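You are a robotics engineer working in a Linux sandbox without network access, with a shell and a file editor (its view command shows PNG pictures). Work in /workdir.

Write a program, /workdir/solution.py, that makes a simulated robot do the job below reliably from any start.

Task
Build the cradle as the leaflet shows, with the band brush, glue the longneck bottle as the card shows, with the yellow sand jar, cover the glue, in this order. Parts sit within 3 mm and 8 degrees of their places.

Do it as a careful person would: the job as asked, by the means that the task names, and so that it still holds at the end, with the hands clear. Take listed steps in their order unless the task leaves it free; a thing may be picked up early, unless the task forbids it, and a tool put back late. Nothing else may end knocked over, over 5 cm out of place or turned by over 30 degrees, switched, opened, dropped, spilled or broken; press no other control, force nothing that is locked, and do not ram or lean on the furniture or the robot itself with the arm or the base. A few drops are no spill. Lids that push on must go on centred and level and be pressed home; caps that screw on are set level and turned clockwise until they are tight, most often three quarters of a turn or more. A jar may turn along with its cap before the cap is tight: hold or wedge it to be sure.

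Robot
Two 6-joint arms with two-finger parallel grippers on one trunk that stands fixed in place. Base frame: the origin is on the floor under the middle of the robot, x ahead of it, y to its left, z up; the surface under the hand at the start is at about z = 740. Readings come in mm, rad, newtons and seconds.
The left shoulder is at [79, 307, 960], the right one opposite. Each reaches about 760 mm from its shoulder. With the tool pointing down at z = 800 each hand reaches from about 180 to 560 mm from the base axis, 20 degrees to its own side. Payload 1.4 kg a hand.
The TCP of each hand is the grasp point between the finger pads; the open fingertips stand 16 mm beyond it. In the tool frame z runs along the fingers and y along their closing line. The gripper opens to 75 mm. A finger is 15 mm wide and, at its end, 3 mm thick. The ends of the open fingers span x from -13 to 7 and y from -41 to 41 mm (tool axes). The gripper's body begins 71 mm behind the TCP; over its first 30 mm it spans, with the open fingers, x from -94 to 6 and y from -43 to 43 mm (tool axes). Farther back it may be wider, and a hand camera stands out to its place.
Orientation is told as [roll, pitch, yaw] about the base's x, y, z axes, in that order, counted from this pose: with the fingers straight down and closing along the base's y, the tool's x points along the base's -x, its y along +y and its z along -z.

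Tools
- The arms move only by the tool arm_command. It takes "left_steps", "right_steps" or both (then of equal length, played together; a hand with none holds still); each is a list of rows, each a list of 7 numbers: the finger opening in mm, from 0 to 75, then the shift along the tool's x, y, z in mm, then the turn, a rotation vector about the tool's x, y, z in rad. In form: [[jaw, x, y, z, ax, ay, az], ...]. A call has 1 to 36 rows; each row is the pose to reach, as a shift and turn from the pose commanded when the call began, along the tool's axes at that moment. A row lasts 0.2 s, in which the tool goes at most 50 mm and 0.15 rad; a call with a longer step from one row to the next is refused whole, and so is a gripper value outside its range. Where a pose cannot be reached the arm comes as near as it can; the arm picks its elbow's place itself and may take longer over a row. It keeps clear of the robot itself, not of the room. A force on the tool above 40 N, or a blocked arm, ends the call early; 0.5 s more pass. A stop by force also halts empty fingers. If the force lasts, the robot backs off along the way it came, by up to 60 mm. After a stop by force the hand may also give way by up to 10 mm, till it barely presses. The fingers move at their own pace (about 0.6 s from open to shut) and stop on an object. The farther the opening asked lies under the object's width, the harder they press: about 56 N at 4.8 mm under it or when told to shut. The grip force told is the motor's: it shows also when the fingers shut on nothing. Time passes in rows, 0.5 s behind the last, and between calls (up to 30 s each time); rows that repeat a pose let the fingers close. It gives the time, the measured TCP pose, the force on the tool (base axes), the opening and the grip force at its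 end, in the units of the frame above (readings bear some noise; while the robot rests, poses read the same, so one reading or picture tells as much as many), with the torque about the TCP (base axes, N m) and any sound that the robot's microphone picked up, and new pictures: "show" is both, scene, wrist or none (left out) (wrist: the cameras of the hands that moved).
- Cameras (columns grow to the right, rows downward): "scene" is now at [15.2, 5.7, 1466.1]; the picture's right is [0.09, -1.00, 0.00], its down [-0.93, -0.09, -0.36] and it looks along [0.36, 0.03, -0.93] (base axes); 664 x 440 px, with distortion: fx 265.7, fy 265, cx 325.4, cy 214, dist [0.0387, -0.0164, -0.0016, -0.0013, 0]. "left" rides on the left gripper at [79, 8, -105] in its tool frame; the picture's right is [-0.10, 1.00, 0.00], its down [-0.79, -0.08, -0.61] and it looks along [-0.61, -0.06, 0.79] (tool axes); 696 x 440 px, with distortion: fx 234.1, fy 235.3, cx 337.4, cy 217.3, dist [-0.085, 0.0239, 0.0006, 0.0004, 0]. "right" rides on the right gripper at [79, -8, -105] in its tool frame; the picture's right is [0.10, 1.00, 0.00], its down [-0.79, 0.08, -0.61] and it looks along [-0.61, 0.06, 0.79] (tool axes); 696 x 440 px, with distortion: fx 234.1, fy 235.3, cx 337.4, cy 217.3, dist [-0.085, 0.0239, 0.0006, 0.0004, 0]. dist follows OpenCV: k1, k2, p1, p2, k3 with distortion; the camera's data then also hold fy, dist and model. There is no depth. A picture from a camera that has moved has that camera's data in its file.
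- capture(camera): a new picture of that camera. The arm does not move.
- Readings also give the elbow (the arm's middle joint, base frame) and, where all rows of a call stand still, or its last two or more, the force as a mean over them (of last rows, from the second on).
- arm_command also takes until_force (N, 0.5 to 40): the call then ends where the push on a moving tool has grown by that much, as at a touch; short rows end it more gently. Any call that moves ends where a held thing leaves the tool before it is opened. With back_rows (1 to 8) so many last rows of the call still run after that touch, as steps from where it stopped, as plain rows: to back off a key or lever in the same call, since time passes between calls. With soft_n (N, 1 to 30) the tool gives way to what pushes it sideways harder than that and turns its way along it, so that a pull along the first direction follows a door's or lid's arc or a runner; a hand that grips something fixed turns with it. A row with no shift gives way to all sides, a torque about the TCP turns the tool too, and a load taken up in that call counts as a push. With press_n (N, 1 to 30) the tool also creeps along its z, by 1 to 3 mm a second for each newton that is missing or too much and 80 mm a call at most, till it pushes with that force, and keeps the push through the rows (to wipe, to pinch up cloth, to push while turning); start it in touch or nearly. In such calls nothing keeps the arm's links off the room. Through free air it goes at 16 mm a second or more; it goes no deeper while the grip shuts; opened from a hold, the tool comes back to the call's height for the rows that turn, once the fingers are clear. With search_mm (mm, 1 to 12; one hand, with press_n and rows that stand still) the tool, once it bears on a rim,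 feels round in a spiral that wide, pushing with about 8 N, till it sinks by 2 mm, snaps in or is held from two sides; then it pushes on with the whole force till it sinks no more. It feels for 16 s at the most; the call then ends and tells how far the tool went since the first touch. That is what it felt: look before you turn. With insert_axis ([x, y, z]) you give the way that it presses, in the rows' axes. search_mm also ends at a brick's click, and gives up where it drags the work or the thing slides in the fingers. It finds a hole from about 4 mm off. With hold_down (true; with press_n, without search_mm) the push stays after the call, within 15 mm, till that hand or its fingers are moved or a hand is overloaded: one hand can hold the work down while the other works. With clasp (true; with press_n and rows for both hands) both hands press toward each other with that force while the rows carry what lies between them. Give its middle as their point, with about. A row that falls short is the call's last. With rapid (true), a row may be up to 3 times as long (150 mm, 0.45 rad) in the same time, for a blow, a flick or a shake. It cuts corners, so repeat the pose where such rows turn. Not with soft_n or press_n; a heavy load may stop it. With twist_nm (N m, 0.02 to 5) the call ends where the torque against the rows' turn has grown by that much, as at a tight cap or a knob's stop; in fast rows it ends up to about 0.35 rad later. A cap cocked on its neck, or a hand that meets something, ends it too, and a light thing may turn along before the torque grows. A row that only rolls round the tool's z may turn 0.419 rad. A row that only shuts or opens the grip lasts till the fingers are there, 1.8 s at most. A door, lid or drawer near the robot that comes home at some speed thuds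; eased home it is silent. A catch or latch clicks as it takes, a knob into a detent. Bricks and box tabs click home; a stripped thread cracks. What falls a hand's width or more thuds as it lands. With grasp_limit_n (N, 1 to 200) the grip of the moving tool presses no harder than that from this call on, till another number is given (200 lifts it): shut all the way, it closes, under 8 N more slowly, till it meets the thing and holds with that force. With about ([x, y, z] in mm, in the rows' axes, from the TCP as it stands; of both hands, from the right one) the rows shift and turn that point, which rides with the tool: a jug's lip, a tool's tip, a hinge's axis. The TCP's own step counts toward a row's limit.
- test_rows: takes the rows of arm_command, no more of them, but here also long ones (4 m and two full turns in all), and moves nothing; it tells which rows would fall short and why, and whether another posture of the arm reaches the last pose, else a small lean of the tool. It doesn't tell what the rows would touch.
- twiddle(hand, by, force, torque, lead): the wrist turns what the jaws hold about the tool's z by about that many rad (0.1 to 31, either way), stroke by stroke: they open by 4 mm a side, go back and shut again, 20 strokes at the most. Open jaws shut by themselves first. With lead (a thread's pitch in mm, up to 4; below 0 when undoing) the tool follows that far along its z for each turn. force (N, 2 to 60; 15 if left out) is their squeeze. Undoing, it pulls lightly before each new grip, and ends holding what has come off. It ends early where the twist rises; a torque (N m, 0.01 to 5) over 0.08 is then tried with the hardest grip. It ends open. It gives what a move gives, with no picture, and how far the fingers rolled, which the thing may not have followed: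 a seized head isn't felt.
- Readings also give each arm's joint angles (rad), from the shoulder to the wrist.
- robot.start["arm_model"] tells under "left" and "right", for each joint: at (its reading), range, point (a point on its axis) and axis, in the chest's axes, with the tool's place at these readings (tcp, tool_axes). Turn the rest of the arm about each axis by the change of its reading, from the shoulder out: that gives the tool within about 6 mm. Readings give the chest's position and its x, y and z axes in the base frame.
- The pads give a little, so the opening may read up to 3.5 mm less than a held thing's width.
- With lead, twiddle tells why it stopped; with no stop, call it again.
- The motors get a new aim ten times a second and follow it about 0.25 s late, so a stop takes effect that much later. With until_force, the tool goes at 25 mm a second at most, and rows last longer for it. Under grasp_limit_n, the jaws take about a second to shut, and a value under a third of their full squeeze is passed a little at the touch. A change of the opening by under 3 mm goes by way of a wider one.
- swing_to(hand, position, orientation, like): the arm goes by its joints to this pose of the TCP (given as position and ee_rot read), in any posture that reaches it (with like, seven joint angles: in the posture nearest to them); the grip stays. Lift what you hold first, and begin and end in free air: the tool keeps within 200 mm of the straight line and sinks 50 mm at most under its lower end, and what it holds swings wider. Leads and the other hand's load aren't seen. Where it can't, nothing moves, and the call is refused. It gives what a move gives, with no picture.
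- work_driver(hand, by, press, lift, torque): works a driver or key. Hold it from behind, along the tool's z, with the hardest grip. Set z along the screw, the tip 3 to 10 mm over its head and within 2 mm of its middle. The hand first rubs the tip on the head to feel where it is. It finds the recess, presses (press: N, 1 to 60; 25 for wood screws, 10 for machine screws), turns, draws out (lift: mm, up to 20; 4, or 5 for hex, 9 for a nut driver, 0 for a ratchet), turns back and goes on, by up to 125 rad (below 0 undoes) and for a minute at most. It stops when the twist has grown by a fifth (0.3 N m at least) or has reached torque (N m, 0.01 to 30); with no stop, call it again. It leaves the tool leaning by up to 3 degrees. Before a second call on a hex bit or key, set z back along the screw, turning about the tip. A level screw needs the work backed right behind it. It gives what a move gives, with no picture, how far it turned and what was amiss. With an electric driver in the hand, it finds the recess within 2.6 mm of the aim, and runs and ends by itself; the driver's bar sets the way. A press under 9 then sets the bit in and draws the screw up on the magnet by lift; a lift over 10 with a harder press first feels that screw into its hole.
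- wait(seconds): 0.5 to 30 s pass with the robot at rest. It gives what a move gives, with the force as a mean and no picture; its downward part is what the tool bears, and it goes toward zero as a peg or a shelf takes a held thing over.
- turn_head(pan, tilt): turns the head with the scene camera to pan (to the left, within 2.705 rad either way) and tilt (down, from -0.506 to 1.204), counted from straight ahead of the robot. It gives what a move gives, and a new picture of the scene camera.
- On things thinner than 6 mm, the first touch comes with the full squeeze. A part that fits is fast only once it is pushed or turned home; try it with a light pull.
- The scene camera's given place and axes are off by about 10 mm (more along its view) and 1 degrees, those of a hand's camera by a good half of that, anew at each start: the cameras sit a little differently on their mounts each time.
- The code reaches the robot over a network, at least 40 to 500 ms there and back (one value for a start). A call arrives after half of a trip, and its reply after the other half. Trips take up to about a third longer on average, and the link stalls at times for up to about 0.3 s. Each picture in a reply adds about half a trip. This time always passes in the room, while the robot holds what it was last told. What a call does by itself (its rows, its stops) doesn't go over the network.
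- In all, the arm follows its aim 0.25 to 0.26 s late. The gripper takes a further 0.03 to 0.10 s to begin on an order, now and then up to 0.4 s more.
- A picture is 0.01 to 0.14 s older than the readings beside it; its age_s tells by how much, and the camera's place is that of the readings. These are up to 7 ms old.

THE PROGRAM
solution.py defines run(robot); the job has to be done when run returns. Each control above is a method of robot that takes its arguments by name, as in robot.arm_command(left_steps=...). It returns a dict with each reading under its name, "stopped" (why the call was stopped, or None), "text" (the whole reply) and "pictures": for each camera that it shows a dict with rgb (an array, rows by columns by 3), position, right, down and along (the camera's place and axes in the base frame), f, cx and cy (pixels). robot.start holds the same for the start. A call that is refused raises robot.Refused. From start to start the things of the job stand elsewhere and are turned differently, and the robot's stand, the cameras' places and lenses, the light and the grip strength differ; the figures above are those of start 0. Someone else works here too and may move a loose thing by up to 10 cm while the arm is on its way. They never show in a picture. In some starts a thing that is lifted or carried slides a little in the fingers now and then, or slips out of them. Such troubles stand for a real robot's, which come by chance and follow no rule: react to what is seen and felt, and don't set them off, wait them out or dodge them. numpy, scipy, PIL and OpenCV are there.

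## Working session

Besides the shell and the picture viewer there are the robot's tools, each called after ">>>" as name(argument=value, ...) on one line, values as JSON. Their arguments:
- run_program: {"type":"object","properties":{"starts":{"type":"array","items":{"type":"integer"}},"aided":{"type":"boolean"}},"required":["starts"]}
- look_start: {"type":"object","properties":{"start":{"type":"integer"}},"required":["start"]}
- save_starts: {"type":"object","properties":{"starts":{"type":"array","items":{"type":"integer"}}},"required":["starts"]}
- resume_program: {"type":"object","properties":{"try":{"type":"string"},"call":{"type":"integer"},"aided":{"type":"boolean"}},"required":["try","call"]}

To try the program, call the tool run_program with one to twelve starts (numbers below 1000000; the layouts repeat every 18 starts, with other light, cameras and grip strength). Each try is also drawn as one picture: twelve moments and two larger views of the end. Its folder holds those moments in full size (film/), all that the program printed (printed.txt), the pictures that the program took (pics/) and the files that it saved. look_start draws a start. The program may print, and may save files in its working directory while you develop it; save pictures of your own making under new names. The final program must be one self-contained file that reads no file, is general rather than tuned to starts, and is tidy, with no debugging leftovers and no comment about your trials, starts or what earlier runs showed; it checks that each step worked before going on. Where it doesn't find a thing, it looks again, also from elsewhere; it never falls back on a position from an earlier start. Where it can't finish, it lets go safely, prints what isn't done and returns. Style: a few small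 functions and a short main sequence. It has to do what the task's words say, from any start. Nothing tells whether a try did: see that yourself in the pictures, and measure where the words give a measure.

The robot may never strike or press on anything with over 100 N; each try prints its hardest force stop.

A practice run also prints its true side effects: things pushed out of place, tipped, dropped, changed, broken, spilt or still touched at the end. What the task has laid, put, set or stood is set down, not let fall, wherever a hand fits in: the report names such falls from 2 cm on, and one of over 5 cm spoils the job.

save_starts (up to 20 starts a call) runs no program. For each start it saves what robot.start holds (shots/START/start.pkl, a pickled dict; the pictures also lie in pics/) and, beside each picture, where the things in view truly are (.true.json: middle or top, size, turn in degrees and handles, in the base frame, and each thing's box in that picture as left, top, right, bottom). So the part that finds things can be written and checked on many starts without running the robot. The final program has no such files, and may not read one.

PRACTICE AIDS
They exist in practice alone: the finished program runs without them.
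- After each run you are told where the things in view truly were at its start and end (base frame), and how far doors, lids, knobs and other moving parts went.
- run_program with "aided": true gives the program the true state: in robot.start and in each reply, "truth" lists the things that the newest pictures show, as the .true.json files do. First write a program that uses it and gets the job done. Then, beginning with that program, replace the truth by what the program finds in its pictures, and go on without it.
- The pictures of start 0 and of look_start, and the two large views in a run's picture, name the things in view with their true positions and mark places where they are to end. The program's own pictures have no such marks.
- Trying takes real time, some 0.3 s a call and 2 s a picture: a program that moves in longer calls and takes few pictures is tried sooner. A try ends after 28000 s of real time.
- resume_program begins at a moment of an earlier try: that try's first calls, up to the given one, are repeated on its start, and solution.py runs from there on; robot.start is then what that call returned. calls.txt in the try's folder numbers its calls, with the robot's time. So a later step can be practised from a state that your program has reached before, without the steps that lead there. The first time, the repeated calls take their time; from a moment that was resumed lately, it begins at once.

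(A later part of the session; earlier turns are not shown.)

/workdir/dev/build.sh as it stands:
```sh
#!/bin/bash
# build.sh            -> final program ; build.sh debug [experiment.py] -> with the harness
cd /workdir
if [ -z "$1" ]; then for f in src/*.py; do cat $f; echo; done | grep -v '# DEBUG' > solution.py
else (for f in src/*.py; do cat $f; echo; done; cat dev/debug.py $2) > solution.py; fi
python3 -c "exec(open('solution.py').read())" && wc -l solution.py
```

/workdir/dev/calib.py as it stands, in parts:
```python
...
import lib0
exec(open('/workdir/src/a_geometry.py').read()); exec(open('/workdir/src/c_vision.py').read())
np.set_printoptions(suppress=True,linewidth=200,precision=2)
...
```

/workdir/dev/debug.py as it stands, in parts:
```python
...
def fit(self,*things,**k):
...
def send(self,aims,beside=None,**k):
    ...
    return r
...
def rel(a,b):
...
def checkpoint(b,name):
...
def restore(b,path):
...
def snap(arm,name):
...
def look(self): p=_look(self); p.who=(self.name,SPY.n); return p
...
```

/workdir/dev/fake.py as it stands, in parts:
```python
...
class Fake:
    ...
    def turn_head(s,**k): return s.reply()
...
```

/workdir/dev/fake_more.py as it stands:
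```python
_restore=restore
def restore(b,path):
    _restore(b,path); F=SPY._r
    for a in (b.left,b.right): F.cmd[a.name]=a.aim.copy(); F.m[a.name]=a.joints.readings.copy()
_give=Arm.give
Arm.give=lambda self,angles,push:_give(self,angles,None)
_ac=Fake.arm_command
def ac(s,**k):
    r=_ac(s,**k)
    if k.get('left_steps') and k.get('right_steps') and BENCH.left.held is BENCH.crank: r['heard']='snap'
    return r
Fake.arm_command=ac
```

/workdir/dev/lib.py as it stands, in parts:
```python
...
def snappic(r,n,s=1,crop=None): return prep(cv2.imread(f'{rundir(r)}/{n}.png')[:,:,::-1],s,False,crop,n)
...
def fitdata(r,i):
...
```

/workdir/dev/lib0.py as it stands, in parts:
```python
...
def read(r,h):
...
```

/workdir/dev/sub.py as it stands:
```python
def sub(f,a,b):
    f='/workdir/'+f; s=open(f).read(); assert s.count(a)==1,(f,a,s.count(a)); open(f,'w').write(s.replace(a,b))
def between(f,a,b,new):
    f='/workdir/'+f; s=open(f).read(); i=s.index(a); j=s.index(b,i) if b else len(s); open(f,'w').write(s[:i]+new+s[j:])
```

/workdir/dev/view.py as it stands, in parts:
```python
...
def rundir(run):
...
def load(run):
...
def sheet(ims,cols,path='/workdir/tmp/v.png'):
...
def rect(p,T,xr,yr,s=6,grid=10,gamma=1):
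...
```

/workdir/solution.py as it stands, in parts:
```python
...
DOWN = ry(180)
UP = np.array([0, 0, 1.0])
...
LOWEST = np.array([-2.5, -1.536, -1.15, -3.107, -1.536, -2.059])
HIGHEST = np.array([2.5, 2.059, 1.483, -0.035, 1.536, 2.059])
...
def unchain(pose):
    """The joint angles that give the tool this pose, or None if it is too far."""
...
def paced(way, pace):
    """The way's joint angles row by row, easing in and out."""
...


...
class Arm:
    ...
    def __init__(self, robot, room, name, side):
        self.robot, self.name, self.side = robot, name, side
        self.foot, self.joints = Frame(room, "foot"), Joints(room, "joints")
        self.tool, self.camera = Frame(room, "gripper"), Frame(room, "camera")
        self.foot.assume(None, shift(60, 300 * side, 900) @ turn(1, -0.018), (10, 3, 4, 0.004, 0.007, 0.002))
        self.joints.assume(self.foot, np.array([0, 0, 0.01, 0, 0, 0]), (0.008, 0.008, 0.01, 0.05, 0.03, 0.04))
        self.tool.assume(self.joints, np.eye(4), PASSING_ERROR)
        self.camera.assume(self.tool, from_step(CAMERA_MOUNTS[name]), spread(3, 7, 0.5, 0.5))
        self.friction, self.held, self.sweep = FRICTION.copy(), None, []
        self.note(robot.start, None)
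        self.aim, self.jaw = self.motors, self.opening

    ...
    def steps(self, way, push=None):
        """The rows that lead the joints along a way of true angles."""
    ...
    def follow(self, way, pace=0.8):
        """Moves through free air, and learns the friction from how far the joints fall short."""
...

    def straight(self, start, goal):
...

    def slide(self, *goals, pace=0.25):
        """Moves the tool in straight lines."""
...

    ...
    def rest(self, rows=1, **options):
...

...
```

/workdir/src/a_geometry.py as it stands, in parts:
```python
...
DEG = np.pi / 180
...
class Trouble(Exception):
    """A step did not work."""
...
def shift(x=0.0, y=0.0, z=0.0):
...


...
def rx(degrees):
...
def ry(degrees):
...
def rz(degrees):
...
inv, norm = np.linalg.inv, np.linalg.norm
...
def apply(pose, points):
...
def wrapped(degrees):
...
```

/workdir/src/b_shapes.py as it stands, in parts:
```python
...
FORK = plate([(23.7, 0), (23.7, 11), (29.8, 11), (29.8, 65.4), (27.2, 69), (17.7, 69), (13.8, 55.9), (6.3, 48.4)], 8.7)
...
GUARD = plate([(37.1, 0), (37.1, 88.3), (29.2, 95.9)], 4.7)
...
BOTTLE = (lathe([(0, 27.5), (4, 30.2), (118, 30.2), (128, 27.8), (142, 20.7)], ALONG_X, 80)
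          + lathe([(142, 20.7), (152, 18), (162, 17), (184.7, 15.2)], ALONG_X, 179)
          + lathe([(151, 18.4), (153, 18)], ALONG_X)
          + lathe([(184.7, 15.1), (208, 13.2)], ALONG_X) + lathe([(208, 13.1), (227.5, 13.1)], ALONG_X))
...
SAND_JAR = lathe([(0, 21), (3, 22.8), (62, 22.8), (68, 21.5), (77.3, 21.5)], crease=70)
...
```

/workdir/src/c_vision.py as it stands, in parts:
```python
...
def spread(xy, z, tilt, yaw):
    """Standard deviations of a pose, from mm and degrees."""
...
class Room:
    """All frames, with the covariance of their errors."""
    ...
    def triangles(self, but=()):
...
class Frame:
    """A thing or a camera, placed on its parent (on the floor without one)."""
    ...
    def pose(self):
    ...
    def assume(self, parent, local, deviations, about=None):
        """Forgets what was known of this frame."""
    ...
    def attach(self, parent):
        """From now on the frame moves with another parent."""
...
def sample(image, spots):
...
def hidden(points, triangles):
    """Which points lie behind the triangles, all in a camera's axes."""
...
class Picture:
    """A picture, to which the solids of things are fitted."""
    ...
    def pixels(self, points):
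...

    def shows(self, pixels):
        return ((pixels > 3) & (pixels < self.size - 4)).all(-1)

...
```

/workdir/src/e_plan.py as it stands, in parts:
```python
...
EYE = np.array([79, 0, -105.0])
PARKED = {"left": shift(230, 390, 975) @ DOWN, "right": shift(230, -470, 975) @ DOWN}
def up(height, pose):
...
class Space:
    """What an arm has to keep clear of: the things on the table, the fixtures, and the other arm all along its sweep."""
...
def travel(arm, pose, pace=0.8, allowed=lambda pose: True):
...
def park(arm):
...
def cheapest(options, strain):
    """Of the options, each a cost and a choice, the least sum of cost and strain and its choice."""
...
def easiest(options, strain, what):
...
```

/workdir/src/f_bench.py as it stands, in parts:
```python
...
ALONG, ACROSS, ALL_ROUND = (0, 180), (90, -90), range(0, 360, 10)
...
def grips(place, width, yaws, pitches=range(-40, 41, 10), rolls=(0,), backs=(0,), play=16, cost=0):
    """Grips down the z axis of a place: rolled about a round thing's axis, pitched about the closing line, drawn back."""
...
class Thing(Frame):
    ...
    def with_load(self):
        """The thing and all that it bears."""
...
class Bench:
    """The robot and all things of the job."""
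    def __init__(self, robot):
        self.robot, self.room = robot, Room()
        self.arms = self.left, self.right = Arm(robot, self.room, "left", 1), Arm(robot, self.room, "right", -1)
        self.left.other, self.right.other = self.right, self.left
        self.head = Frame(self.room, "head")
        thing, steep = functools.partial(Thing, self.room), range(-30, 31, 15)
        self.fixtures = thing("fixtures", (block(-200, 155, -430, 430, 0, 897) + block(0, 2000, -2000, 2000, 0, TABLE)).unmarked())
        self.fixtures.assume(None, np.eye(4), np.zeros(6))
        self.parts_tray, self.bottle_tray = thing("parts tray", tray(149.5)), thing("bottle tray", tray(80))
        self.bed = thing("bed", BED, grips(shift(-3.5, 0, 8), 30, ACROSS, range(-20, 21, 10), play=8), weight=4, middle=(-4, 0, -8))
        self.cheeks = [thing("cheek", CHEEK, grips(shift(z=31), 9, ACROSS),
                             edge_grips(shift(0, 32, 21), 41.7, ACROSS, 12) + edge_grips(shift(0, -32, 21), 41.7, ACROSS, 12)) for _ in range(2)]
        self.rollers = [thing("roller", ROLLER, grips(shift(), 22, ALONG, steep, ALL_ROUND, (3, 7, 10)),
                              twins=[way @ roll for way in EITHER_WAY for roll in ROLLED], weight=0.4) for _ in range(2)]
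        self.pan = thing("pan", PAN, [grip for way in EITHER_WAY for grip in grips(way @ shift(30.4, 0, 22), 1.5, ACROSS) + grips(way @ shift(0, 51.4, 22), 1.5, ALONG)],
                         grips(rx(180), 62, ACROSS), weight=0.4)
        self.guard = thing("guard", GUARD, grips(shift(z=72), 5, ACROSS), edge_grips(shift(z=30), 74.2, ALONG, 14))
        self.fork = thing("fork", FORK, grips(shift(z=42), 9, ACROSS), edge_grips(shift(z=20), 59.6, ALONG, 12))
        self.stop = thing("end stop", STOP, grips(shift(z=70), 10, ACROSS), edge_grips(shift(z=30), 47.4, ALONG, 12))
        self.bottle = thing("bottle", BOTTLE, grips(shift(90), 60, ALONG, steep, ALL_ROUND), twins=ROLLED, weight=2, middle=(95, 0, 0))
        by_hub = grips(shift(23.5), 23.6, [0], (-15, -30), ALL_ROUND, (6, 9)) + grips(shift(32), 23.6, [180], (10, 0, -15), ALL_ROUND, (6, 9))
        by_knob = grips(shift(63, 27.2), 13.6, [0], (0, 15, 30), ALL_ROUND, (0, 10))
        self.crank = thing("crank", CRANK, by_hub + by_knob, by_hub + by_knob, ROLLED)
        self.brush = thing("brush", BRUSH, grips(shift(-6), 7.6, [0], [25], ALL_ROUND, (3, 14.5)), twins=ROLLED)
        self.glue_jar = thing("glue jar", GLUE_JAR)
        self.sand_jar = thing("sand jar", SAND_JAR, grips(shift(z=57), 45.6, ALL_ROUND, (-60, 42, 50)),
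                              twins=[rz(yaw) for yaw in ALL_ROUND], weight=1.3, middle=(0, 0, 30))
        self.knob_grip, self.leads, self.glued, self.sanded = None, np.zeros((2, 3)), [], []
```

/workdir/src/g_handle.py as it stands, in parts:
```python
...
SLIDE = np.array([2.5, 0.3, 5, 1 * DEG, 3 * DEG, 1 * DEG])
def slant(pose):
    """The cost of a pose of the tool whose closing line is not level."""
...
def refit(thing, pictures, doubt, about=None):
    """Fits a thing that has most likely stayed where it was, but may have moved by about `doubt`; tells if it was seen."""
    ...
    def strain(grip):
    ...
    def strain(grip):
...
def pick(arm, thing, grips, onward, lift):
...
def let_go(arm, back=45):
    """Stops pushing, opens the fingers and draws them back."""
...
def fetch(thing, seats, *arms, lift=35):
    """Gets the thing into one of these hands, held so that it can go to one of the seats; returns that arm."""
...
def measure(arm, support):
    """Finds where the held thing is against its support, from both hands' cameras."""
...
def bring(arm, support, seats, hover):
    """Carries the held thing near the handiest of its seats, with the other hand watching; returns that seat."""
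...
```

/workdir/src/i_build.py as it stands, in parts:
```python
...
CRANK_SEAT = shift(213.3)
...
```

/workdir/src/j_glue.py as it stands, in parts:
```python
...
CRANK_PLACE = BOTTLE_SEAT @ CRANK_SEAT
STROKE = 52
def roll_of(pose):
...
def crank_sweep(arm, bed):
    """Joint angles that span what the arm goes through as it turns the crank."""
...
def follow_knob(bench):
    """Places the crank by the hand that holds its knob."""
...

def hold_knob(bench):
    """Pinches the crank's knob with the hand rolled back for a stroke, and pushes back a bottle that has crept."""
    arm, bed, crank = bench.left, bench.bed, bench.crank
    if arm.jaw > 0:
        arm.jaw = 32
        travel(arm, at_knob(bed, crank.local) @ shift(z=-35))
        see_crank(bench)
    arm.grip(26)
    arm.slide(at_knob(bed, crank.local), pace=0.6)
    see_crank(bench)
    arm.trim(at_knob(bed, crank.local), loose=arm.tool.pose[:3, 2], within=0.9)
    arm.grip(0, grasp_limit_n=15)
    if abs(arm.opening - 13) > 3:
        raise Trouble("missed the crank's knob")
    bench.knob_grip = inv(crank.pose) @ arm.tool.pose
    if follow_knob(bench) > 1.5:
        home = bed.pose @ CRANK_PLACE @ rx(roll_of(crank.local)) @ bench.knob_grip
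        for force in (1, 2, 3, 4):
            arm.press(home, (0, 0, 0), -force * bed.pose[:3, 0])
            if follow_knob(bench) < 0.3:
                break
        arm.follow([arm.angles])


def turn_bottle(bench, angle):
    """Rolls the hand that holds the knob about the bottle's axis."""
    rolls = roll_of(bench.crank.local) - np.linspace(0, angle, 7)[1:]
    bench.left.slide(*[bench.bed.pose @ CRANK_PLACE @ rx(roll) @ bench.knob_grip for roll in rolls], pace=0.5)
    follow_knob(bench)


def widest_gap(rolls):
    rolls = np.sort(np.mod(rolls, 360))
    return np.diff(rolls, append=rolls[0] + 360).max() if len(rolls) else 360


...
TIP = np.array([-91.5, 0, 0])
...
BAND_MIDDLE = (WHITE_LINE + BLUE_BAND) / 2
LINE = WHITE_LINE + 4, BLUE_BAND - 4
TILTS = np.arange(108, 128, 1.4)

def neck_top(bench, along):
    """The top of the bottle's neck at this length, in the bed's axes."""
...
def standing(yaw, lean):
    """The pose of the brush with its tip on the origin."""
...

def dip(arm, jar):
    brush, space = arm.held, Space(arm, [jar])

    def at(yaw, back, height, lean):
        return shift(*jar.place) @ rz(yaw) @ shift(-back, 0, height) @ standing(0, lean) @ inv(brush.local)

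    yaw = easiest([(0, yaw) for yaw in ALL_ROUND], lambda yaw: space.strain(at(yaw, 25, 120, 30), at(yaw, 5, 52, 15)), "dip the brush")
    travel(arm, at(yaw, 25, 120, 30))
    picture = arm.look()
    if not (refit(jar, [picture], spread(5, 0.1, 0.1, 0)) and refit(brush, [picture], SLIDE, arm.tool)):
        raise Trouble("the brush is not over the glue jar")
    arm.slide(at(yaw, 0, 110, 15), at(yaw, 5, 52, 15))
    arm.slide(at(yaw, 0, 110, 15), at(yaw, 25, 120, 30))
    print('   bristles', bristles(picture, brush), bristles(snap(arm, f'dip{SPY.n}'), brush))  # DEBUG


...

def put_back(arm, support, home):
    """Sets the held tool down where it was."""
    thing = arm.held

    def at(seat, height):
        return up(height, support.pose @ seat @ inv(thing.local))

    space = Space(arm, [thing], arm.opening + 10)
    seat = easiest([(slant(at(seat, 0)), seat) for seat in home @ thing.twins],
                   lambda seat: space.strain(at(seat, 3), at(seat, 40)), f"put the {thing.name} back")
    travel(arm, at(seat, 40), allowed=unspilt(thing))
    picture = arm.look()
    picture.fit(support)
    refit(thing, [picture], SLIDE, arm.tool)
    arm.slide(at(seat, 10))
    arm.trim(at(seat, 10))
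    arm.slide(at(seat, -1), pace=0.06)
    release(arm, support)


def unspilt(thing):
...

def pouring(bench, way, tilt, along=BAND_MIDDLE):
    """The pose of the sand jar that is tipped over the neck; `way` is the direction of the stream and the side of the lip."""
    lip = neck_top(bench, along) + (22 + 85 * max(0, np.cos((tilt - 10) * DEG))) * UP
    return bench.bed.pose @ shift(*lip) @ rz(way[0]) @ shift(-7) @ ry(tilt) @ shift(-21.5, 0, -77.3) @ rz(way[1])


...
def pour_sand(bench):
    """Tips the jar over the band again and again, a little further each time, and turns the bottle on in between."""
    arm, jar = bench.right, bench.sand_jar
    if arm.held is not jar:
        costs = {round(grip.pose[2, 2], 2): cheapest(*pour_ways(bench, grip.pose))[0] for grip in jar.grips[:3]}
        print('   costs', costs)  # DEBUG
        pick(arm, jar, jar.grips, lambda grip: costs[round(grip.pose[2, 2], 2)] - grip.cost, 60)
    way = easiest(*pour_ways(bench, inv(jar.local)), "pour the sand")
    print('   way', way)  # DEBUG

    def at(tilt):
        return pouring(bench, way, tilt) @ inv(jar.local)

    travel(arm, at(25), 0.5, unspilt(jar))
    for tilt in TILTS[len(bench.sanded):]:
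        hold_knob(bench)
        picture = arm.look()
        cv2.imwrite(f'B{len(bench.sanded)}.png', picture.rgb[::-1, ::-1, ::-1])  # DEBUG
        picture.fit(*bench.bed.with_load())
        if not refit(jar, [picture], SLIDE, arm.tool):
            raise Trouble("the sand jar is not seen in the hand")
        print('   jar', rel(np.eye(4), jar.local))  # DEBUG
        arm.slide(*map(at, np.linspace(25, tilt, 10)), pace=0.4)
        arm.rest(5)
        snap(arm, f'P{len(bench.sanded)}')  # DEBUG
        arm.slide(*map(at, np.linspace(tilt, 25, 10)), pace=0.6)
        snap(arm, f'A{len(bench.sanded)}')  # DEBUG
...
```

```bash
cd /workdir && python3 - <<'E'
exec(open('/workdir/dev/lib.py').read())
sheet([snappic('26:23',n,.75) for n in ('B2','B4','B5','B8','P8','B14')],3)
E
```

```text
(no output)
```

View /workdir/tmp/v.png

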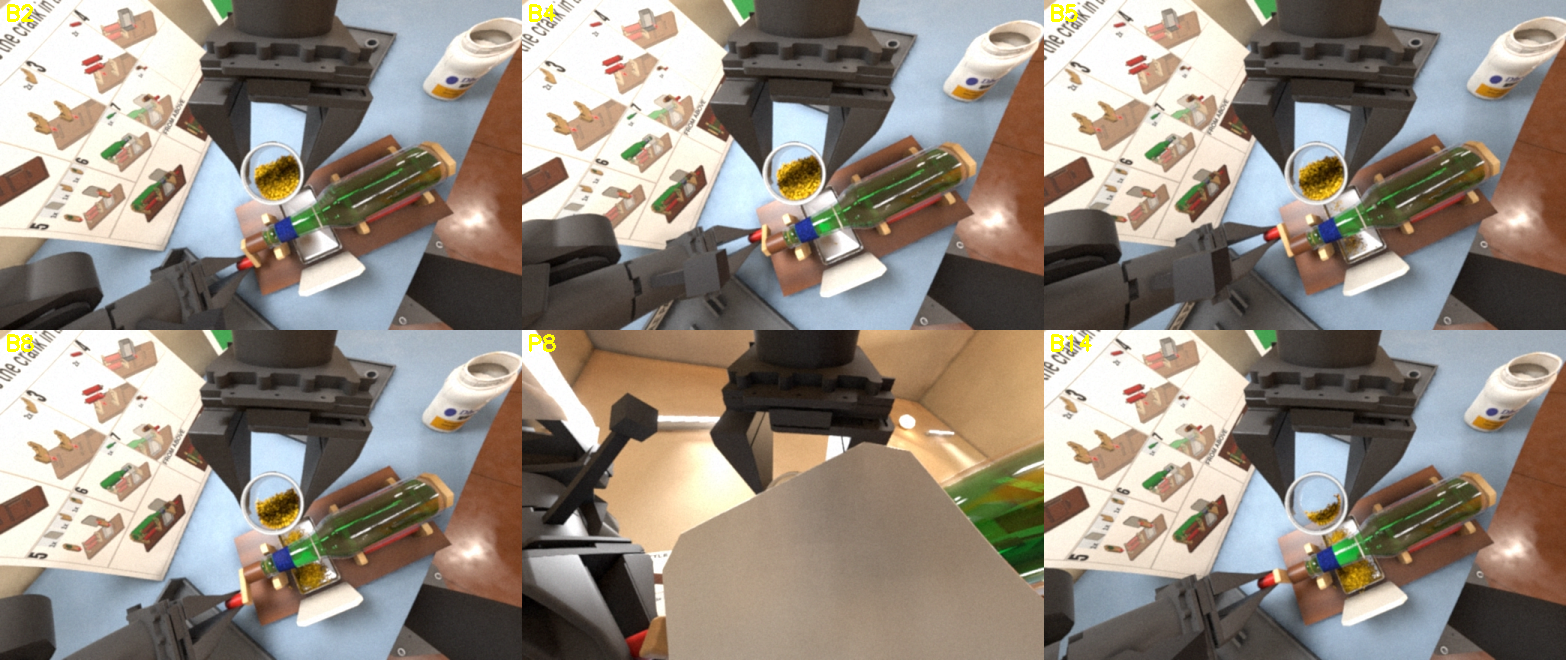

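```bash
cd /workdir && python3 - <<'E'
exec(open('/workdir/dev/lib.py').read())
import re
ids=[int(m) for m in re.findall(r'fit(\d+) \[\d+ t=\d+\] sand jar',open(rundir('26:23')+'/out.txt').read())]
print(ids)
ims=[]
for i in ids[3:18]:
    F,d,P=fitdata('26:23',i)
    room=Room(); cam=Frame(room,'c',local=F['camera']); pic=Picture(cam,d)
    S={'bottle':BOTTLE,'guard':GUARD,'sand jar':SAND_JAR,'fork':FORK}
    tri=np.concatenate([apply(P[k],s.triangles) for k,s in S.items()])
    pts=apply(P['pan'],np.mgrid[-27:28,-48:49,2:3].reshape(3,-1).T.astype(float)); eye=cam.place
    pts=pts[~hidden(pts-eye,tri-eye)]
    c=sample(pic.rgb,pic.pixels(pts)[None]); h,s,v=cv2.cvtColor(c,cv2.COLOR_RGB2HSV)[0].T
    print(i,len(pts),[round(float(np.mean((h>15)&(h<33)&(s>t)&(v>30))),3) for t in (90,120,150,180)])
    ims.append(rect(d,inv(F['camera'])@P['pan']@shift(z=2),(-35,35),(-55,55),2.4,0))
sheet(ims,8)
E
```

```text
[1, 2, 3, 4, 10, 14, 18, 24, 28, 32, 36, 40, 44, 48, 52, 58, 62, 66, 70, 72]
4 3003 [0.042, 0.006, 0.0, 0.0]
10 2943 [0.0, 0.0, 0.0, 0.0]
14 3039 [0.001, 0.0, 0.0, 0.0]
18 3047 [0.0, 0.0, 0.0, 0.0]
24 3011 [0.0, 0.0, 0.0, 0.0]
28 3049 [0.0, 0.0, 0.0, 0.0]
32 3001 [0.126, 0.081, 0.035, 0.005]
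36 3047 [0.396, 0.333, 0.265, 0.189]
40 3037 [0.545, 0.484, 0.416, 0.343]
44 2993 [0.616, 0.567, 0.502, 0.437]
48 3021 [0.659, 0.617, 0.557, 0.499]
52 3052 [0.664, 0.624, 0.573, 0.512]
58 2993 [0.689, 0.643, 0.599, 0.549]
62 3036 [0.682, 0.645, 0.596, 0.534]
66 2980 [0.71, 0.666, 0.626, 0.578]
```

View /workdir/tmp/v.png

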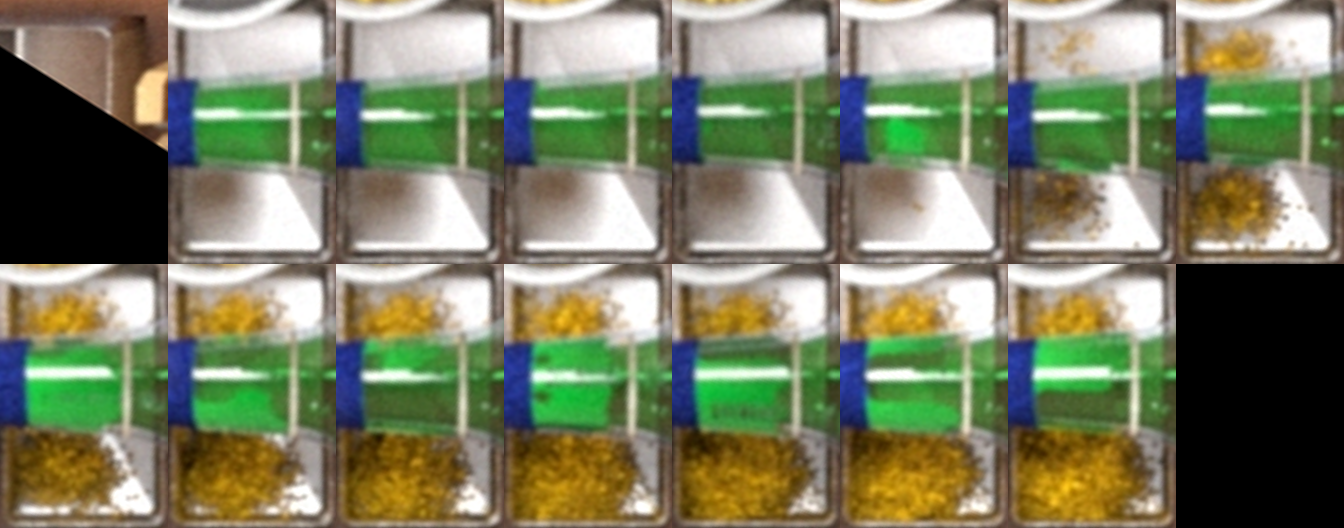

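```bash
cd /workdir && python3 - <<'E'
exec(open('dev/sub.py').read())
sub('src/g_handle.py','''    arm.follow([arm.angles])
    arm.held, arm.jaw = None, min(75, arm.opening + 13)
''','''    arm.held = None
    arm.follow([arm.angles])
    arm.jaw = min(75, arm.opening + 13)
''')
f='src/j_glue.py'
sub(f,'if follow_knob(bench) > 1.5:','if follow_knob(bench) > creep:')
sub(f,'def hold_knob(bench):','def hold_knob(bench, creep=2.0):')
between(f,'def turn_bottle','def widest_gap','''def leave_knob(bench):
    if bench.left.jaw == 0:
        let_go(bench.left, 35)


def cranking(bench, start, angle, rows):
    """The way that rolls the hand which holds the knob about the bottle's axis."""
    poses = [bench.bed.pose @ CRANK_PLACE @ rx(roll) @ bench.knob_grip for roll in start - np.linspace(0, angle, rows + 1)[1:]]
    return np.array([bench.left.straight(pose, pose)[-1] for pose in poses])


def turn_bottle(bench):
    bench.left.follow(cranking(bench, roll_of(bench.crank.local), STROKE, 12), 0.5)
    follow_knob(bench)


''')
sub(f,'TILTS = np.arange(108, 128, 1.4)','PORTIONS, LAST_TILT = 8, 130')
between(f,'def dip(','def put_back','''def is_wet(picture, brush):
    """Whether the dark bristles are white with glue."""
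    red, _, blue = picture.colours(apply(brush.pose, np.linspace((-87, 0, 0), (-77, 0, 0), 12))).mean(0)
    print('   bristles', red, blue)  # DEBUG
    return blue > 0.55 * red


def dip(arm, jar):
    brush, space = arm.held, Space(arm, [jar])

    def at(yaw, back, height, lean):
        return shift(*jar.place) @ rz(yaw) @ shift(-back, 0, height) @ standing(0, lean) @ inv(brush.local)

    yaw = easiest([(0, yaw) for yaw in ALL_ROUND], lambda yaw: space.strain(at(yaw, 25, 120, 30), at(yaw, 5, 52, 15)), "dip the brush")
    travel(arm, at(yaw, 25, 120, 30))
    picture = arm.look()
    if not (refit(jar, [picture], spread(5, 0.1, 0.1, 0)) and refit(brush, [picture], SLIDE, arm.tool)):
        raise Trouble("the brush is not over the glue jar")
    arm.slide(at(yaw, 0, 110, 15), at(yaw, 5, 52, 15))
    arm.slide(at(yaw, 0, 110, 15), at(yaw, 25, 120, 30))


def has_slid(picture, brush, grip):
    """Whether the brush's tip is no longer seen where this grip puts it."""
    seen = refit(brush, [picture], SLIDE, brush.parent)
    moved = norm(picture.pixels(apply(brush.pose, TIP)) - picture.pixels(apply(brush.parent.pose @ grip, TIP)))
    print('   slid', moved, apply(brush.local, TIP))  # DEBUG
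    return not seen or moved > 4


def zigzag(bench, stance):
    """Draws the brush to and fro along the top of the band through one stroke of the crank."""
    arm, bed, brush, roll = bench.right, bench.bed, bench.brush, roll_of(bench.crank.local)
    start = neck_top(bench, LINE[1] - 4)

    def at(point):
        return bed.pose @ shift(*point) @ stance @ inv(brush.local)

    def stroke(end, turned=None):
        """Learns by how much the tip trails at this end, and tells if it got there."""
        way = paced([arm.angles, *arm.straight(arm.tool.pose, at(neck_top(bench, LINE[end]) + bench.leads[end]))], 0.08)
        beside = None if turned is None else bench.left.steps(cranking(bench, roll - turned, STROKE / 4, len(way)))
        if arm.send(arm.steps(way, (apply(brush.local, TIP), -1.5 * UP)), beside)["stopped"]:
            raise Trouble("a stroke of the brush was stopped")
        follow_knob(bench)
        miss = neck_top(bench, LINE[end]) - apply(inv(bed.pose) @ brush.pose, TIP)
        bench.leads[end] += np.clip(0.6 * miss, -3, 3) * (1, 1, 0)
        print('   stroke', end, -miss.round(1), bench.leads[end].round(1))  # DEBUG
        return miss[0] * (2 * end - 1) < 2

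    arm.slide(at(start + 7 * UP), at(start), pace=0.15)
    for step in range(4):
        if not stroke(step % 2, step * STROKE / 4):
            stroke(step % 2)
        bench.glued.append(roll_of(bench.crank.local))
    arm.slide(at(start + 7 * UP))


def glue_band(bench):
    bed, brush, top = bench.bed, bench.brush, shift(*neck_top(bench, BAND_MIDDLE))
    seats = [top @ standing(yaw, lean) for yaw in range(-50, -19, 10) for lean in (15, 22)]
    arm, grip, seat = fetch(brush, bed.pose @ seats, bench.right), None, None
    for part in range(16):
        if widest_gap(bench.glued) < 21:
            return
        if part % 2 == 0:
            dip(arm, bench.glue_jar)
        if grip is not None:
            if part % 2 == 0:
                travel(arm, up(22, bed.pose @ seat @ inv(brush.local)))
                arm.slide(up(8, bed.pose @ seat @ inv(brush.local)))
            picture = arm.look()
            picture.fit(*bed.with_load())
        if grip is None or has_slid(picture, brush, grip):
            leave_knob(bench)
            seat = bring(arm, bed, seats, shift(z=22))
            picture, grip = measure(arm, bed), brush.local
        is_wet(picture, brush)
        hold_knob(bench)
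        zigzag(bench, inv(top) @ seat)
        if part % 2: is_wet(snap(arm, f'Z{part}'), brush)  # DEBUG
    raise Trouble("the band is not glued all round")


''')
between(f,'def pouring(',None,'''def pouring(bench, way, tilt):
    """The pose of the sand jar that is tipped over the neck; `way` is the direction of the stream and the side of the lip."""
    lip = neck_top(bench, BAND_MIDDLE - 3) + (22 + 85 * max(0, np.cos((tilt - 10) * DEG))) * UP
    return bench.bed.pose @ shift(*lip) @ rz(way[0]) @ shift(-7) @ ry(tilt) @ shift(-21.5, 0, -77.3) @ rz(way[1])


def pour_ways(bench, grip):
    """The options of pouring with the jar in this grip, and their strain."""
    space, ways = Space(bench.right, [bench.sand_jar], 46), itertools.product((-120, -105, -90, 90, 105, 120), ALL_ROUND)
    options = [(cost + abs(way[0] - 90) / 40, way) for way in ways if (cost := slant(pouring(bench, way, 90) @ grip)) < 3]
    return options, lambda way: space.strain(*[pouring(bench, way, tilt) @ grip for tilt in (LAST_TILT, 100, 60, 25)])


def sand_in_pan(picture, pan):
    """The share of the pan's visible floor that is yellow."""
    floor, eye = apply(pan.pose, np.mgrid[-27:28:2, -48:49:2, 2:3].reshape(3, -1).T), picture.camera.place
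    floor = floor[~hidden(floor - eye, pan.room.triangles(but=(pan, pan.parent)) - eye)]
    hue, saturation, _ = cv2.cvtColor(picture.colours(floor)[None], cv2.COLOR_RGB2HSV)[0].T
    return np.mean((abs(hue - 24.0) < 9) & (saturation > 120))


def pour_sand(bench):
    """Tips the jar over the band again and again, a little further each time, and turns the bottle on in between."""
    arm, jar = bench.right, bench.sand_jar
    if arm.held is not jar:
        costs = {round(grip.pose[2, 2], 2): cheapest(*pour_ways(bench, grip.pose))[0] for grip in jar.grips[:3]}
        print('   costs', costs)  # DEBUG
        pick(arm, jar, jar.grips, lambda grip: costs[round(grip.pose[2, 2], 2)] - grip.cost, 60)
    way = easiest(*pour_ways(bench, inv(jar.local)), "pour the sand")
    print('   way', way)  # DEBUG

    def at(tilt):
        return pouring(bench, way, tilt) @ inv(jar.local)

    def has_run():
        picture = arm.look()
        picture.fit(*bench.bed.with_load())
        if not refit(jar, [picture], SLIDE, arm.tool):
            raise Trouble("the sand jar is not seen in the hand")
        print('   sand', bench.tilt, sand_in_pan(picture, bench.pan), rel(np.eye(4), jar.local))  # DEBUG
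        return sand_in_pan(picture, bench.pan) > 0.1

    hold_knob(bench)
    travel(arm, at(25), 0.5, unspilt(jar))
    has_run()
    while len(bench.sanded) < PORTIONS:
        bench.tilt += (LAST_TILT - bench.tilt) / (PORTIONS - len(bench.sanded)) if bench.sanded else 2
        if bench.tilt > LAST_TILT + 1:
            raise Trouble("no sand comes out of the jar")
        arm.slide(*map(at, np.linspace(25, bench.tilt, 10)), pace=0.4)
        arm.rest(3)
        arm.slide(*map(at, np.linspace(bench.tilt, 25, 10)), pace=0.6)
        if has_run():
            bench.sanded.append(roll_of(bench.crank.local))
            turn_bottle(bench)
            hold_knob(bench)
''')
sub('src/f_bench.py','self.knob_grip, self.leads, self.glued, self.sanded = None, np.zeros((2, 3)), [], []','self.knob_grip, self.leads, self.glued, self.sanded, self.tilt = None, np.zeros((2, 3)), [], [], 110')
sub('src/g_handle.py','''is not seen in the hand")
''','''is not seen in the hand")
    return pictures[0]
''')
sub('src/c_vision.py','''    def shows(self''','''    def colours(self, points):
        return sample(self.rgb, self.pixels(points)[None])[0]

    def shows(self''')
E
cat >> dev/debug.py <<'E'
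def truth_in_bed(b):
    T={t['name']:t for t in TRUTH.get('now',[])}; o=[]
    for n in ('longneck bottle','crank cork'):
        if n in T and 'cradle bed' in T: B=T['cradle bed']; o.append(((np.array(T[n]['centre'])-(*B['centre'][:2],809))@b.bed.pose[:3,:3]).round(1))
    return o
def view(b,y,r,d):
    R=b.right; bed=b.bed; R.jaw=20; sp=Space(R,opening=20)
    views=[(abs(dd-d)/20+abs(rr-r)/15+abs(wrapped(yy-y))/30,bed.pose@shift(44,0,53)@rz(yy)@ry(rr-90)@shift(z=dd)@ry(a)@DOWN@shift(*-EYE)) for yy in range(0,360,15) for rr in (30,40,50,60,70,80) for dd in (120,140,160,180,210) for a in (10,22)]
    travel(R,easiest(views,sp.strain,'see')); print('eye',apply(inv(bed.pose),R.camera.place))
E
cat > dev/e12.py <<'E'
def experiment(robot):
    b=Bench(robot); L=b.left; R=b.right; bed=b.bed
    if robot.start['time_s']>0 or os.environ.get('GLUE'):
        restore(b,'/workdir/runs/013_start23/ck_built.pkl')
        b.brush_home=b.brush.local; b.jar_home=b.sand_jar.pose
        b.crank.attach(bed); b.bottle.assume(b.crank,inv(CRANK_SEAT),spread(.5,.3,.2,.2))
        L.sweep=crank_sweep(L,bed)
        glue_band(b); print('glued',np.round(b.glued))
        put_back(R,b.bottle_tray,b.brush_home); checkpoint(b,'glued')
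        pour_sand(b); put_back(R,b.fixtures,b.jar_home); checkpoint(b,'poured')
        view(b,-60,60,130)
        for i in range(6): snap(R,f'V{i}').fit(b.bottle,bed,b.fork,b.pan); turn_bottle(b); hold_knob(b,2 if i<5 else .5)
        snap(R,f'V6').fit(b.bottle,bed,b.fork,b.pan); leave_knob(b); return
    D=[]
    def keep(n,d,cam=None): D.append((n,d,cam,TRUTH['now']))
    keep('start',robot.start['pictures']['scene'])
    for a in b.arms: park(a)
    for pan,tilt in ((0,1.1),(.6,1.1),(-.6,1.1)): keep('scene',robot.turn_head(pan=pan,tilt=tilt)['pictures']['scene'])
    for a in b.arms:
        a.look().fit(a.tool)
        for x,y in ((330,400),(330,120)):
            travel(a,shift(x,y*a.side,985)@ry(20)@DOWN); d=a.rest(show='wrist')['pictures'][a.name]; keep(a.name,d,a.camera.pose)
        park(a)
    pickle.dump(D,open('views.pkl','wb'))
E
cat >> dev/fake_more.py <<'E'
_sip=sand_in_pan
def sand_in_pan(p,pan): _sip(p,pan); return float(BENCH.tilt>113)
E
dev/build.sh debug dev/e12.py && GLUE=1 python3 dev/fake.py 5 | grep -v 'follow\|stroke\|crank\|easiest' | tail -40;  python3 dev/fake.py 0 1 2 3 4 5 6 7 8 9 10 11 12 13 14 15 16 17 | grep -v '^ ' | paste - - | cut -c1-150
```

```text
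1605 solution.py
######## layout 5
   bristles 81.41666666666667 33.583333333333336
   slid 0.0 [77.62 -0.24 38.18]
   bristles 81.41666666666667 33.583333333333336
   bristles 81.41666666666667 33.583333333333336
   slid 0.0 [77.62 -0.24 38.18]
   bristles 81.41666666666667 33.583333333333336
   slid 0.0 [77.62 -0.24 38.18]
   bristles 81.41666666666667 33.583333333333336
   bristles 81.41666666666667 33.583333333333336
   slid 0.0 [77.62 -0.24 38.18]
   bristles 81.41666666666667 33.583333333333336
   slid 0.0 [77.62 -0.24 38.18]
   bristles 81.41666666666667 33.583333333333336
   bristles 81.41666666666667 33.583333333333336
   slid 0.0 [77.62 -0.24 38.18]
   bristles 81.41666666666667 33.583333333333336
glued [  47.   35.   22.    9.   -5.  -18.  -30.  -43.  -57.  -70.  -82.  -95. -109. -122. -135. -147. -161. -174.  173.  161.  147.  134.  121.  109.   95.   82.   69.   56.]
CHECKPOINT glued call 125 t 251.34999999999997
   costs {np.float64(-0.5): np.float64(8.893931894155047), np.float64(-0.74): np.float64(4.066176921768246), np.float64(-0.64): np.float64(3.00118450488078)}
   way (90, 300)
   sand 110 0.0 [-38.49  -0.49  43.05 153.49  41.34  58.9 ]
   sand 112 0.0 [-38.49  -0.49  43.05 153.49  41.34  58.9 ]
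   sand 114 1.0 [-38.49  -0.49  43.05 153.49  41.34  58.9 ]
   sand 116.28571428571429 1.0 [-38.49  -0.49  43.05 153.49  41.34  58.9 ]
   sand 118.57142857142858 1.0 [-38.49  -0.49  43.05 153.49  41.34  58.9 ]
   sand 120.85714285714286 1.0 [-38.49  -0.49  43.05 153.49  41.34  58.9 ]
   sand 123.14285714285714 1.0 [-38.49  -0.49  43.05 153.49  41.34  58.9 ]
   sand 125.42857142857143 1.0 [-38.49  -0.49  43.05 153.49  41.34  58.9 ]
   sand 127.71428571428572 1.0 [-38.49  -0.49  43.05 153.49  41.34  58.9 ]
   sand 130.0 1.0 [-38.49  -0.49  43.05 153.49  41.34  58.9 ]
CHECKPOINT poured call 226 t 506.89999999999975
eye [ 40.14  67.14 159.59]
END calls 270 t 584.7000000000012 cpu 9
######## layout 0	Traceback (most recent call last):
Trouble: a place is out of the left arm's reach	END calls 6 t 6.85 cpu 1
######## layout 1	Traceback (most recent call last):
Trouble: a place is out of the left arm's reach	END calls 6 t 4.25 cpu 1
######## layout 2	Traceback (most recent call last):
Trouble: a place is out of the left arm's reach	END calls 6 t 6.65 cpu 1
######## layout 3	Traceback (most recent call last):
Trouble: a place is out of the left arm's reach	END calls 6 t 7.05 cpu 1
######## layout 4	Traceback (most recent call last):
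Trouble: a place is out of the left arm's reach	END calls 6 t 6.65 cpu 1
######## layout 5	Traceback (most recent call last):
Trouble: a place is out of the left arm's reach	END calls 6 t 6.8500000000000005 cpu 1
######## layout 6	Traceback (most recent call last):
Trouble: a place is out of the left arm's reach	END calls 6 t 6.8500000000000005 cpu 2
######## layout 7	Traceback (most recent call last):
Trouble: a place is out of the left arm's reach	END calls 6 t 4.25 cpu 2
######## layout 8	Traceback (most recent call last):
Trouble: a place is out of the left arm's reach	END calls 6 t 7.050000000000001 cpu 2
######## layout 9	Traceback (most recent call last):
AssertionError	END calls 1 t 0.0 cpu 2
######## layout 10	Traceback (most recent call last):
Trouble: a place is out of the left arm's reach	END calls 6 t 6.65 cpu 2
######## layout 11	Traceback (most recent call last):
Trouble: a place is out of the left arm's reach	END calls 6 t 6.45 cpu 2
######## layout 12	Traceback (most recent call last):
Trouble: a place is out of the left arm's reach	END calls 6 t 6.45 cpu 2
######## layout 13	Traceback (most recent call last):
Trouble: a place is out of the left arm's reach	END calls 6 t 5.65 cpu 2
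######## layout 14	Traceback (most recent call last):
Trouble: a place is out of the left arm's reach	END calls 6 t 6.8500000000000005 cpu 2
######## layout 15	Traceback (most recent call last):
Trouble: a place is out of the left arm's reach	END calls 6 t 5.8500000000000005 cpu 3
######## layout 16	Traceback (most recent call last):
Trouble: a place is out of the left arm's reach	END calls 6 t 6.8500000000000005 cpu 3
######## layout 17	Traceback (most recent call last):
Trouble: a place is out of the left arm's reach	END calls 6 t 6.650000000000001 cpu 3
```

```bash
cd /workdir && python3 - <<'E'
exec(open('/workdir/dev/lib.py').read())
np.set_printoptions(precision=2)
print(sorted(map(int,os.listdir('shots'))))
M=[]
for n in sorted(map(int,os.listdir('shots'))):
    s=pickle.load(open(f'shots/{n}/start.pkl','rb'))
    o=[]
    for h,side in(('left',1),('right',-1)):
        q=s[h+'_joint angles']; m=np.array([-side*q[0],q[1],q[3]-np.pi/2,q[4]-np.pi/2,side*(q[5]-np.pi/2),side*q[6]]); M.append(m); o.append(np.round(s[h+'_position']))
        if (m<LOWEST+.005).any() or (m>HIGHEST-.005).any(): print('LIMIT',n,h,m)
    T={t['name']:t for t in json.load(open(f'tmp/true{n%18}.json'))}
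    print(n,*o,[(k[:6],[int(v) for v in t['centre']],t.get('yaw')) for k,t in T.items() if 'leaf' in k or 'card' in k or 'bed' in k])
print([t for k,t in T.items() if 'leaf' in k or 'card' in k]); print(list(T))
for p in (-20,-10,0,10,20,30):
    print(p,[max([z for z in range(800,1250,10) if (a:=unchain(shift(x-60,0,z-900)@ry(p)@DOWN)) is not None and min((a-LOWEST).min(),(HIGHEST-a).min())>.1],default=0) for x in range(200,650,50)])
E
```

```text
[0, 1, 2, 3, 4, 5, 6, 7, 8, 9, 10, 11, 12, 13, 14, 15, 16, 17]
0 [305. 413. 972.] [268.  44. 976.] [('cradle', [345, 105, 748], -90.0)]
1 [237. 496. 969.] [ 287. -430.  991.] [('cradle', [445, 55, 748], -90.0)]
2 [192. 522. 973.] [270. -29. 974.] [('cradle', [395, 55, 748], -90.0)]
3 [ 284.  176. 1024.] [264. -59. 973.] [('cradle', [345, 55, 748], -90.0)]
4 [304. 133. 973.] [ 288. -167. 1000.] [('cradle', [395, -45, 748], -90.0)]
5 [292. 164. 973.] [ 257.  -92. 1014.] [('cradle', [387, 42, 748], 87.0)]
6 [ 287.  175. 1012.] [318. -95. 973.] [('cradle', [422, 85, 748], 0.0)]
7 [ 242.  487. 1022.] [ 278. -435.  968.] [('cradle', [495, 5, 748], -90.0)]
8 [267.  43. 975.] [ 296. -152.  973.] [('cradle', [480, -145, 748], -70.0)]
9 [204. 518. 969.] [268. -34. 974.] [('cradle', [495, 105, 748], -90.0)]
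10 [216. 513. 970.] [270. -40. 973.] [('cradle', [480, 117, 748], -176.0)]
11 [236. 491. 991.] [268. -45. 973.] [('cradle', [495, 55, 748], -90.0)]
12 [ 223.  508. 1027.] [266. -59. 973.] [('cradle', [495, 55, 748], -90.0)]
13 [259. 462. 969.] [ 301. -142.  973.] [('cradle', [494, -45, 748], -15.0)]
14 [305. 131. 974.] [ 298. -145. 1002.] [('cradle', [486, -5, 748], -22.0)]
15 [259. 465. 969.] [ 300. -142.  973.] [('cradle', [495, -95, 748], -90.0)]
16 [323. 267. 973.] [269. -37. 973.] [('cradle', [321, 59, 748], -172.0)]
17 [316. 238. 971.] [268. -55. 973.] [('cradle', [395, 55, 748], -90.0)]
[]
['cradle bed', 'roller cheek', 'rubber roller', 'end stop', 'neck fork', 'catch pan', 'sand guard', 'longneck bottle', 'crank cork', 'band brush', 'yellow sand jar', 'cradle parts tray', 'glue jar', 'bottle and brush tray']
-20 [1040, 1070, 1080, 1090, 1080, 1070, 1040, 990, 890]
-10 [1020, 1030, 1040, 1040, 1030, 1010, 970, 910, 0]
0 [990, 1000, 1000, 1000, 980, 950, 900, 0, 0]
10 [970, 970, 970, 950, 920, 880, 0, 0, 0]
20 [950, 940, 930, 900, 860, 0, 0, 0, 0]
30 [930, 910, 890, 840, 0, 0, 0, 0, 0]
```

```bash
cd /workdir && python3 dev/fake.py 9 | tail -8; python3 - <<'E'
import pickle
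s=pickle.load(open('/workdir/shots/9/start.pkl','rb')); print(s['left_gripper_width'],s['right_gripper_width'])
E
```

```text
  File "<string>", line 617, in send
  File "<string>", line 1514, in g
  File "<string>", line 9, in ac
  File "/workdir/dev/fake.py", line 27, in arm_command
    assert 0<=row[0]<=75
           ^^^^^^^^^^^^^
AssertionError
END calls 1 t 0.0 cpu 1
75.1 75.1
```

```bash
cd /workdir && python3 - <<'E'
exec(open('dev/sub.py').read())
sub('src/d_arm.py','self.aim, self.jaw = self.motors, self.opening','self.aim, self.jaw = self.motors, 75')
sub('dev/e12.py','''        for x,y in ((330,400),(330,120)):
            travel(a,shift(x,y*a.side,985)@ry(20)@DOWN);''','''        for P in (PARKED[a.name],shift(290,130*a.side,980)@DOWN):
            travel(a,P);''')
E
dev/build.sh debug dev/e12.py && python3 dev/fake.py 0 1 2 3 4 5 6 7 8 9 10 11 12 13 14 15 16 17 | grep -v '^ ' | paste - - | cut -c1-150 | grep -c END; python3 dev/fake.py 0 1 2 3 4 5 6 7 8 9 10 11 12 13 14 15 16 17 | grep -c Trace
```

```text
1605 solution.py
18
0
```

>>> resume_program(try="013_start23", call=332, aided=true)

```text
start 23: the program ran to its end; ended at 1511 s after 349 calls; force stops 0; side effects: none; picture: runs/028_start23/film.png
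truly, at the start (base frame, mm): cradle bed middle [387.0, 42.0, 748.0], turned 87.0 degrees; roller cheek middle [489.0, 447.0, 767.0], turned -87.0 degrees; roller cheek middle [491.0, 392.0, 767.0], turned -87.0 degrees; rubber roller middle [311.0, 406.0, 762.0], turned -48.0 degrees; rubber roller middle [365.0, 409.0, 762.0], turned -48.0 degrees; end stop middle [494.0, 337.0, 789.0], turned -87.0 degrees; neck fork middle [497.0, 277.0, 780.0], turned -87.0 degrees; catch pan middle [349.0, 278.0, 757.0], turned -87.0 degrees; sand guard middle [413.0, 411.0, 794.0], turned -87.0 degrees; longneck bottle middle [543.0, -253.0, 779.0], turned 106.0 degrees; crank cork middle [355.0, -425.0, 751.0], turned 106.0 degrees; band brush middle [470.0, -212.0, 765.0], turned 90.0 degrees; yellow sand jar middle [387.0, -175.0, 779.0], turned 75.0 degrees; glue jar middle [315.0, -280.0, 787.0], turned 110.0 degrees; cradle parts tray middle [418.0, 349.0, 761.0], turned -87.0 degrees; bottle and brush tray middle [515.0, -255.0, 761.0], turned -90.0 degrees
truly, at the end (base frame, mm): cradle bed middle [383.0, 24.0, 748.0], turned 56.0 degrees; roller cheek middle [318.0, -74.0, 767.0], turned -124.0 degrees; roller cheek middle [370.0, 4.0, 767.0], turned -124.0 degrees; rubber roller middle [323.0, -22.0, 776.0], turned -34.0 degrees; end stop middle [307.0, -89.0, 789.0], turned -124.0 degrees; neck fork middle [433.0, 98.0, 780.0], turned -124.0 degrees; catch pan middle [407.0, 59.0, 757.0], turned -124.0 degrees; sand guard middle [353.0, 95.0, 794.0], turned 56.0 degrees; longneck bottle middle [376.0, 13.0, 809.0], turned 146.0 degrees; crank cork middle [444.0, 132.0, 817.0], turned 146.0 degrees; band brush middle [470.0, -210.0, 765.0], turned 90.0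 degrees; yellow sand jar middle [388.0, -174.0, 779.0], turned 76.0 degrees; cradle parts tray middle [418.0, 349.0, 761.0], turned -87.0 degrees; bottle cradle leaflet middle [757.0, 84.0, 873.0], turned -75.0 degrees; bottle and brush tray middle [514.0, -255.0, 761.0], turned -90.0 degrees; glue jar middle [315.0, -280.0, 787.0], turned 110.0 degrees
```

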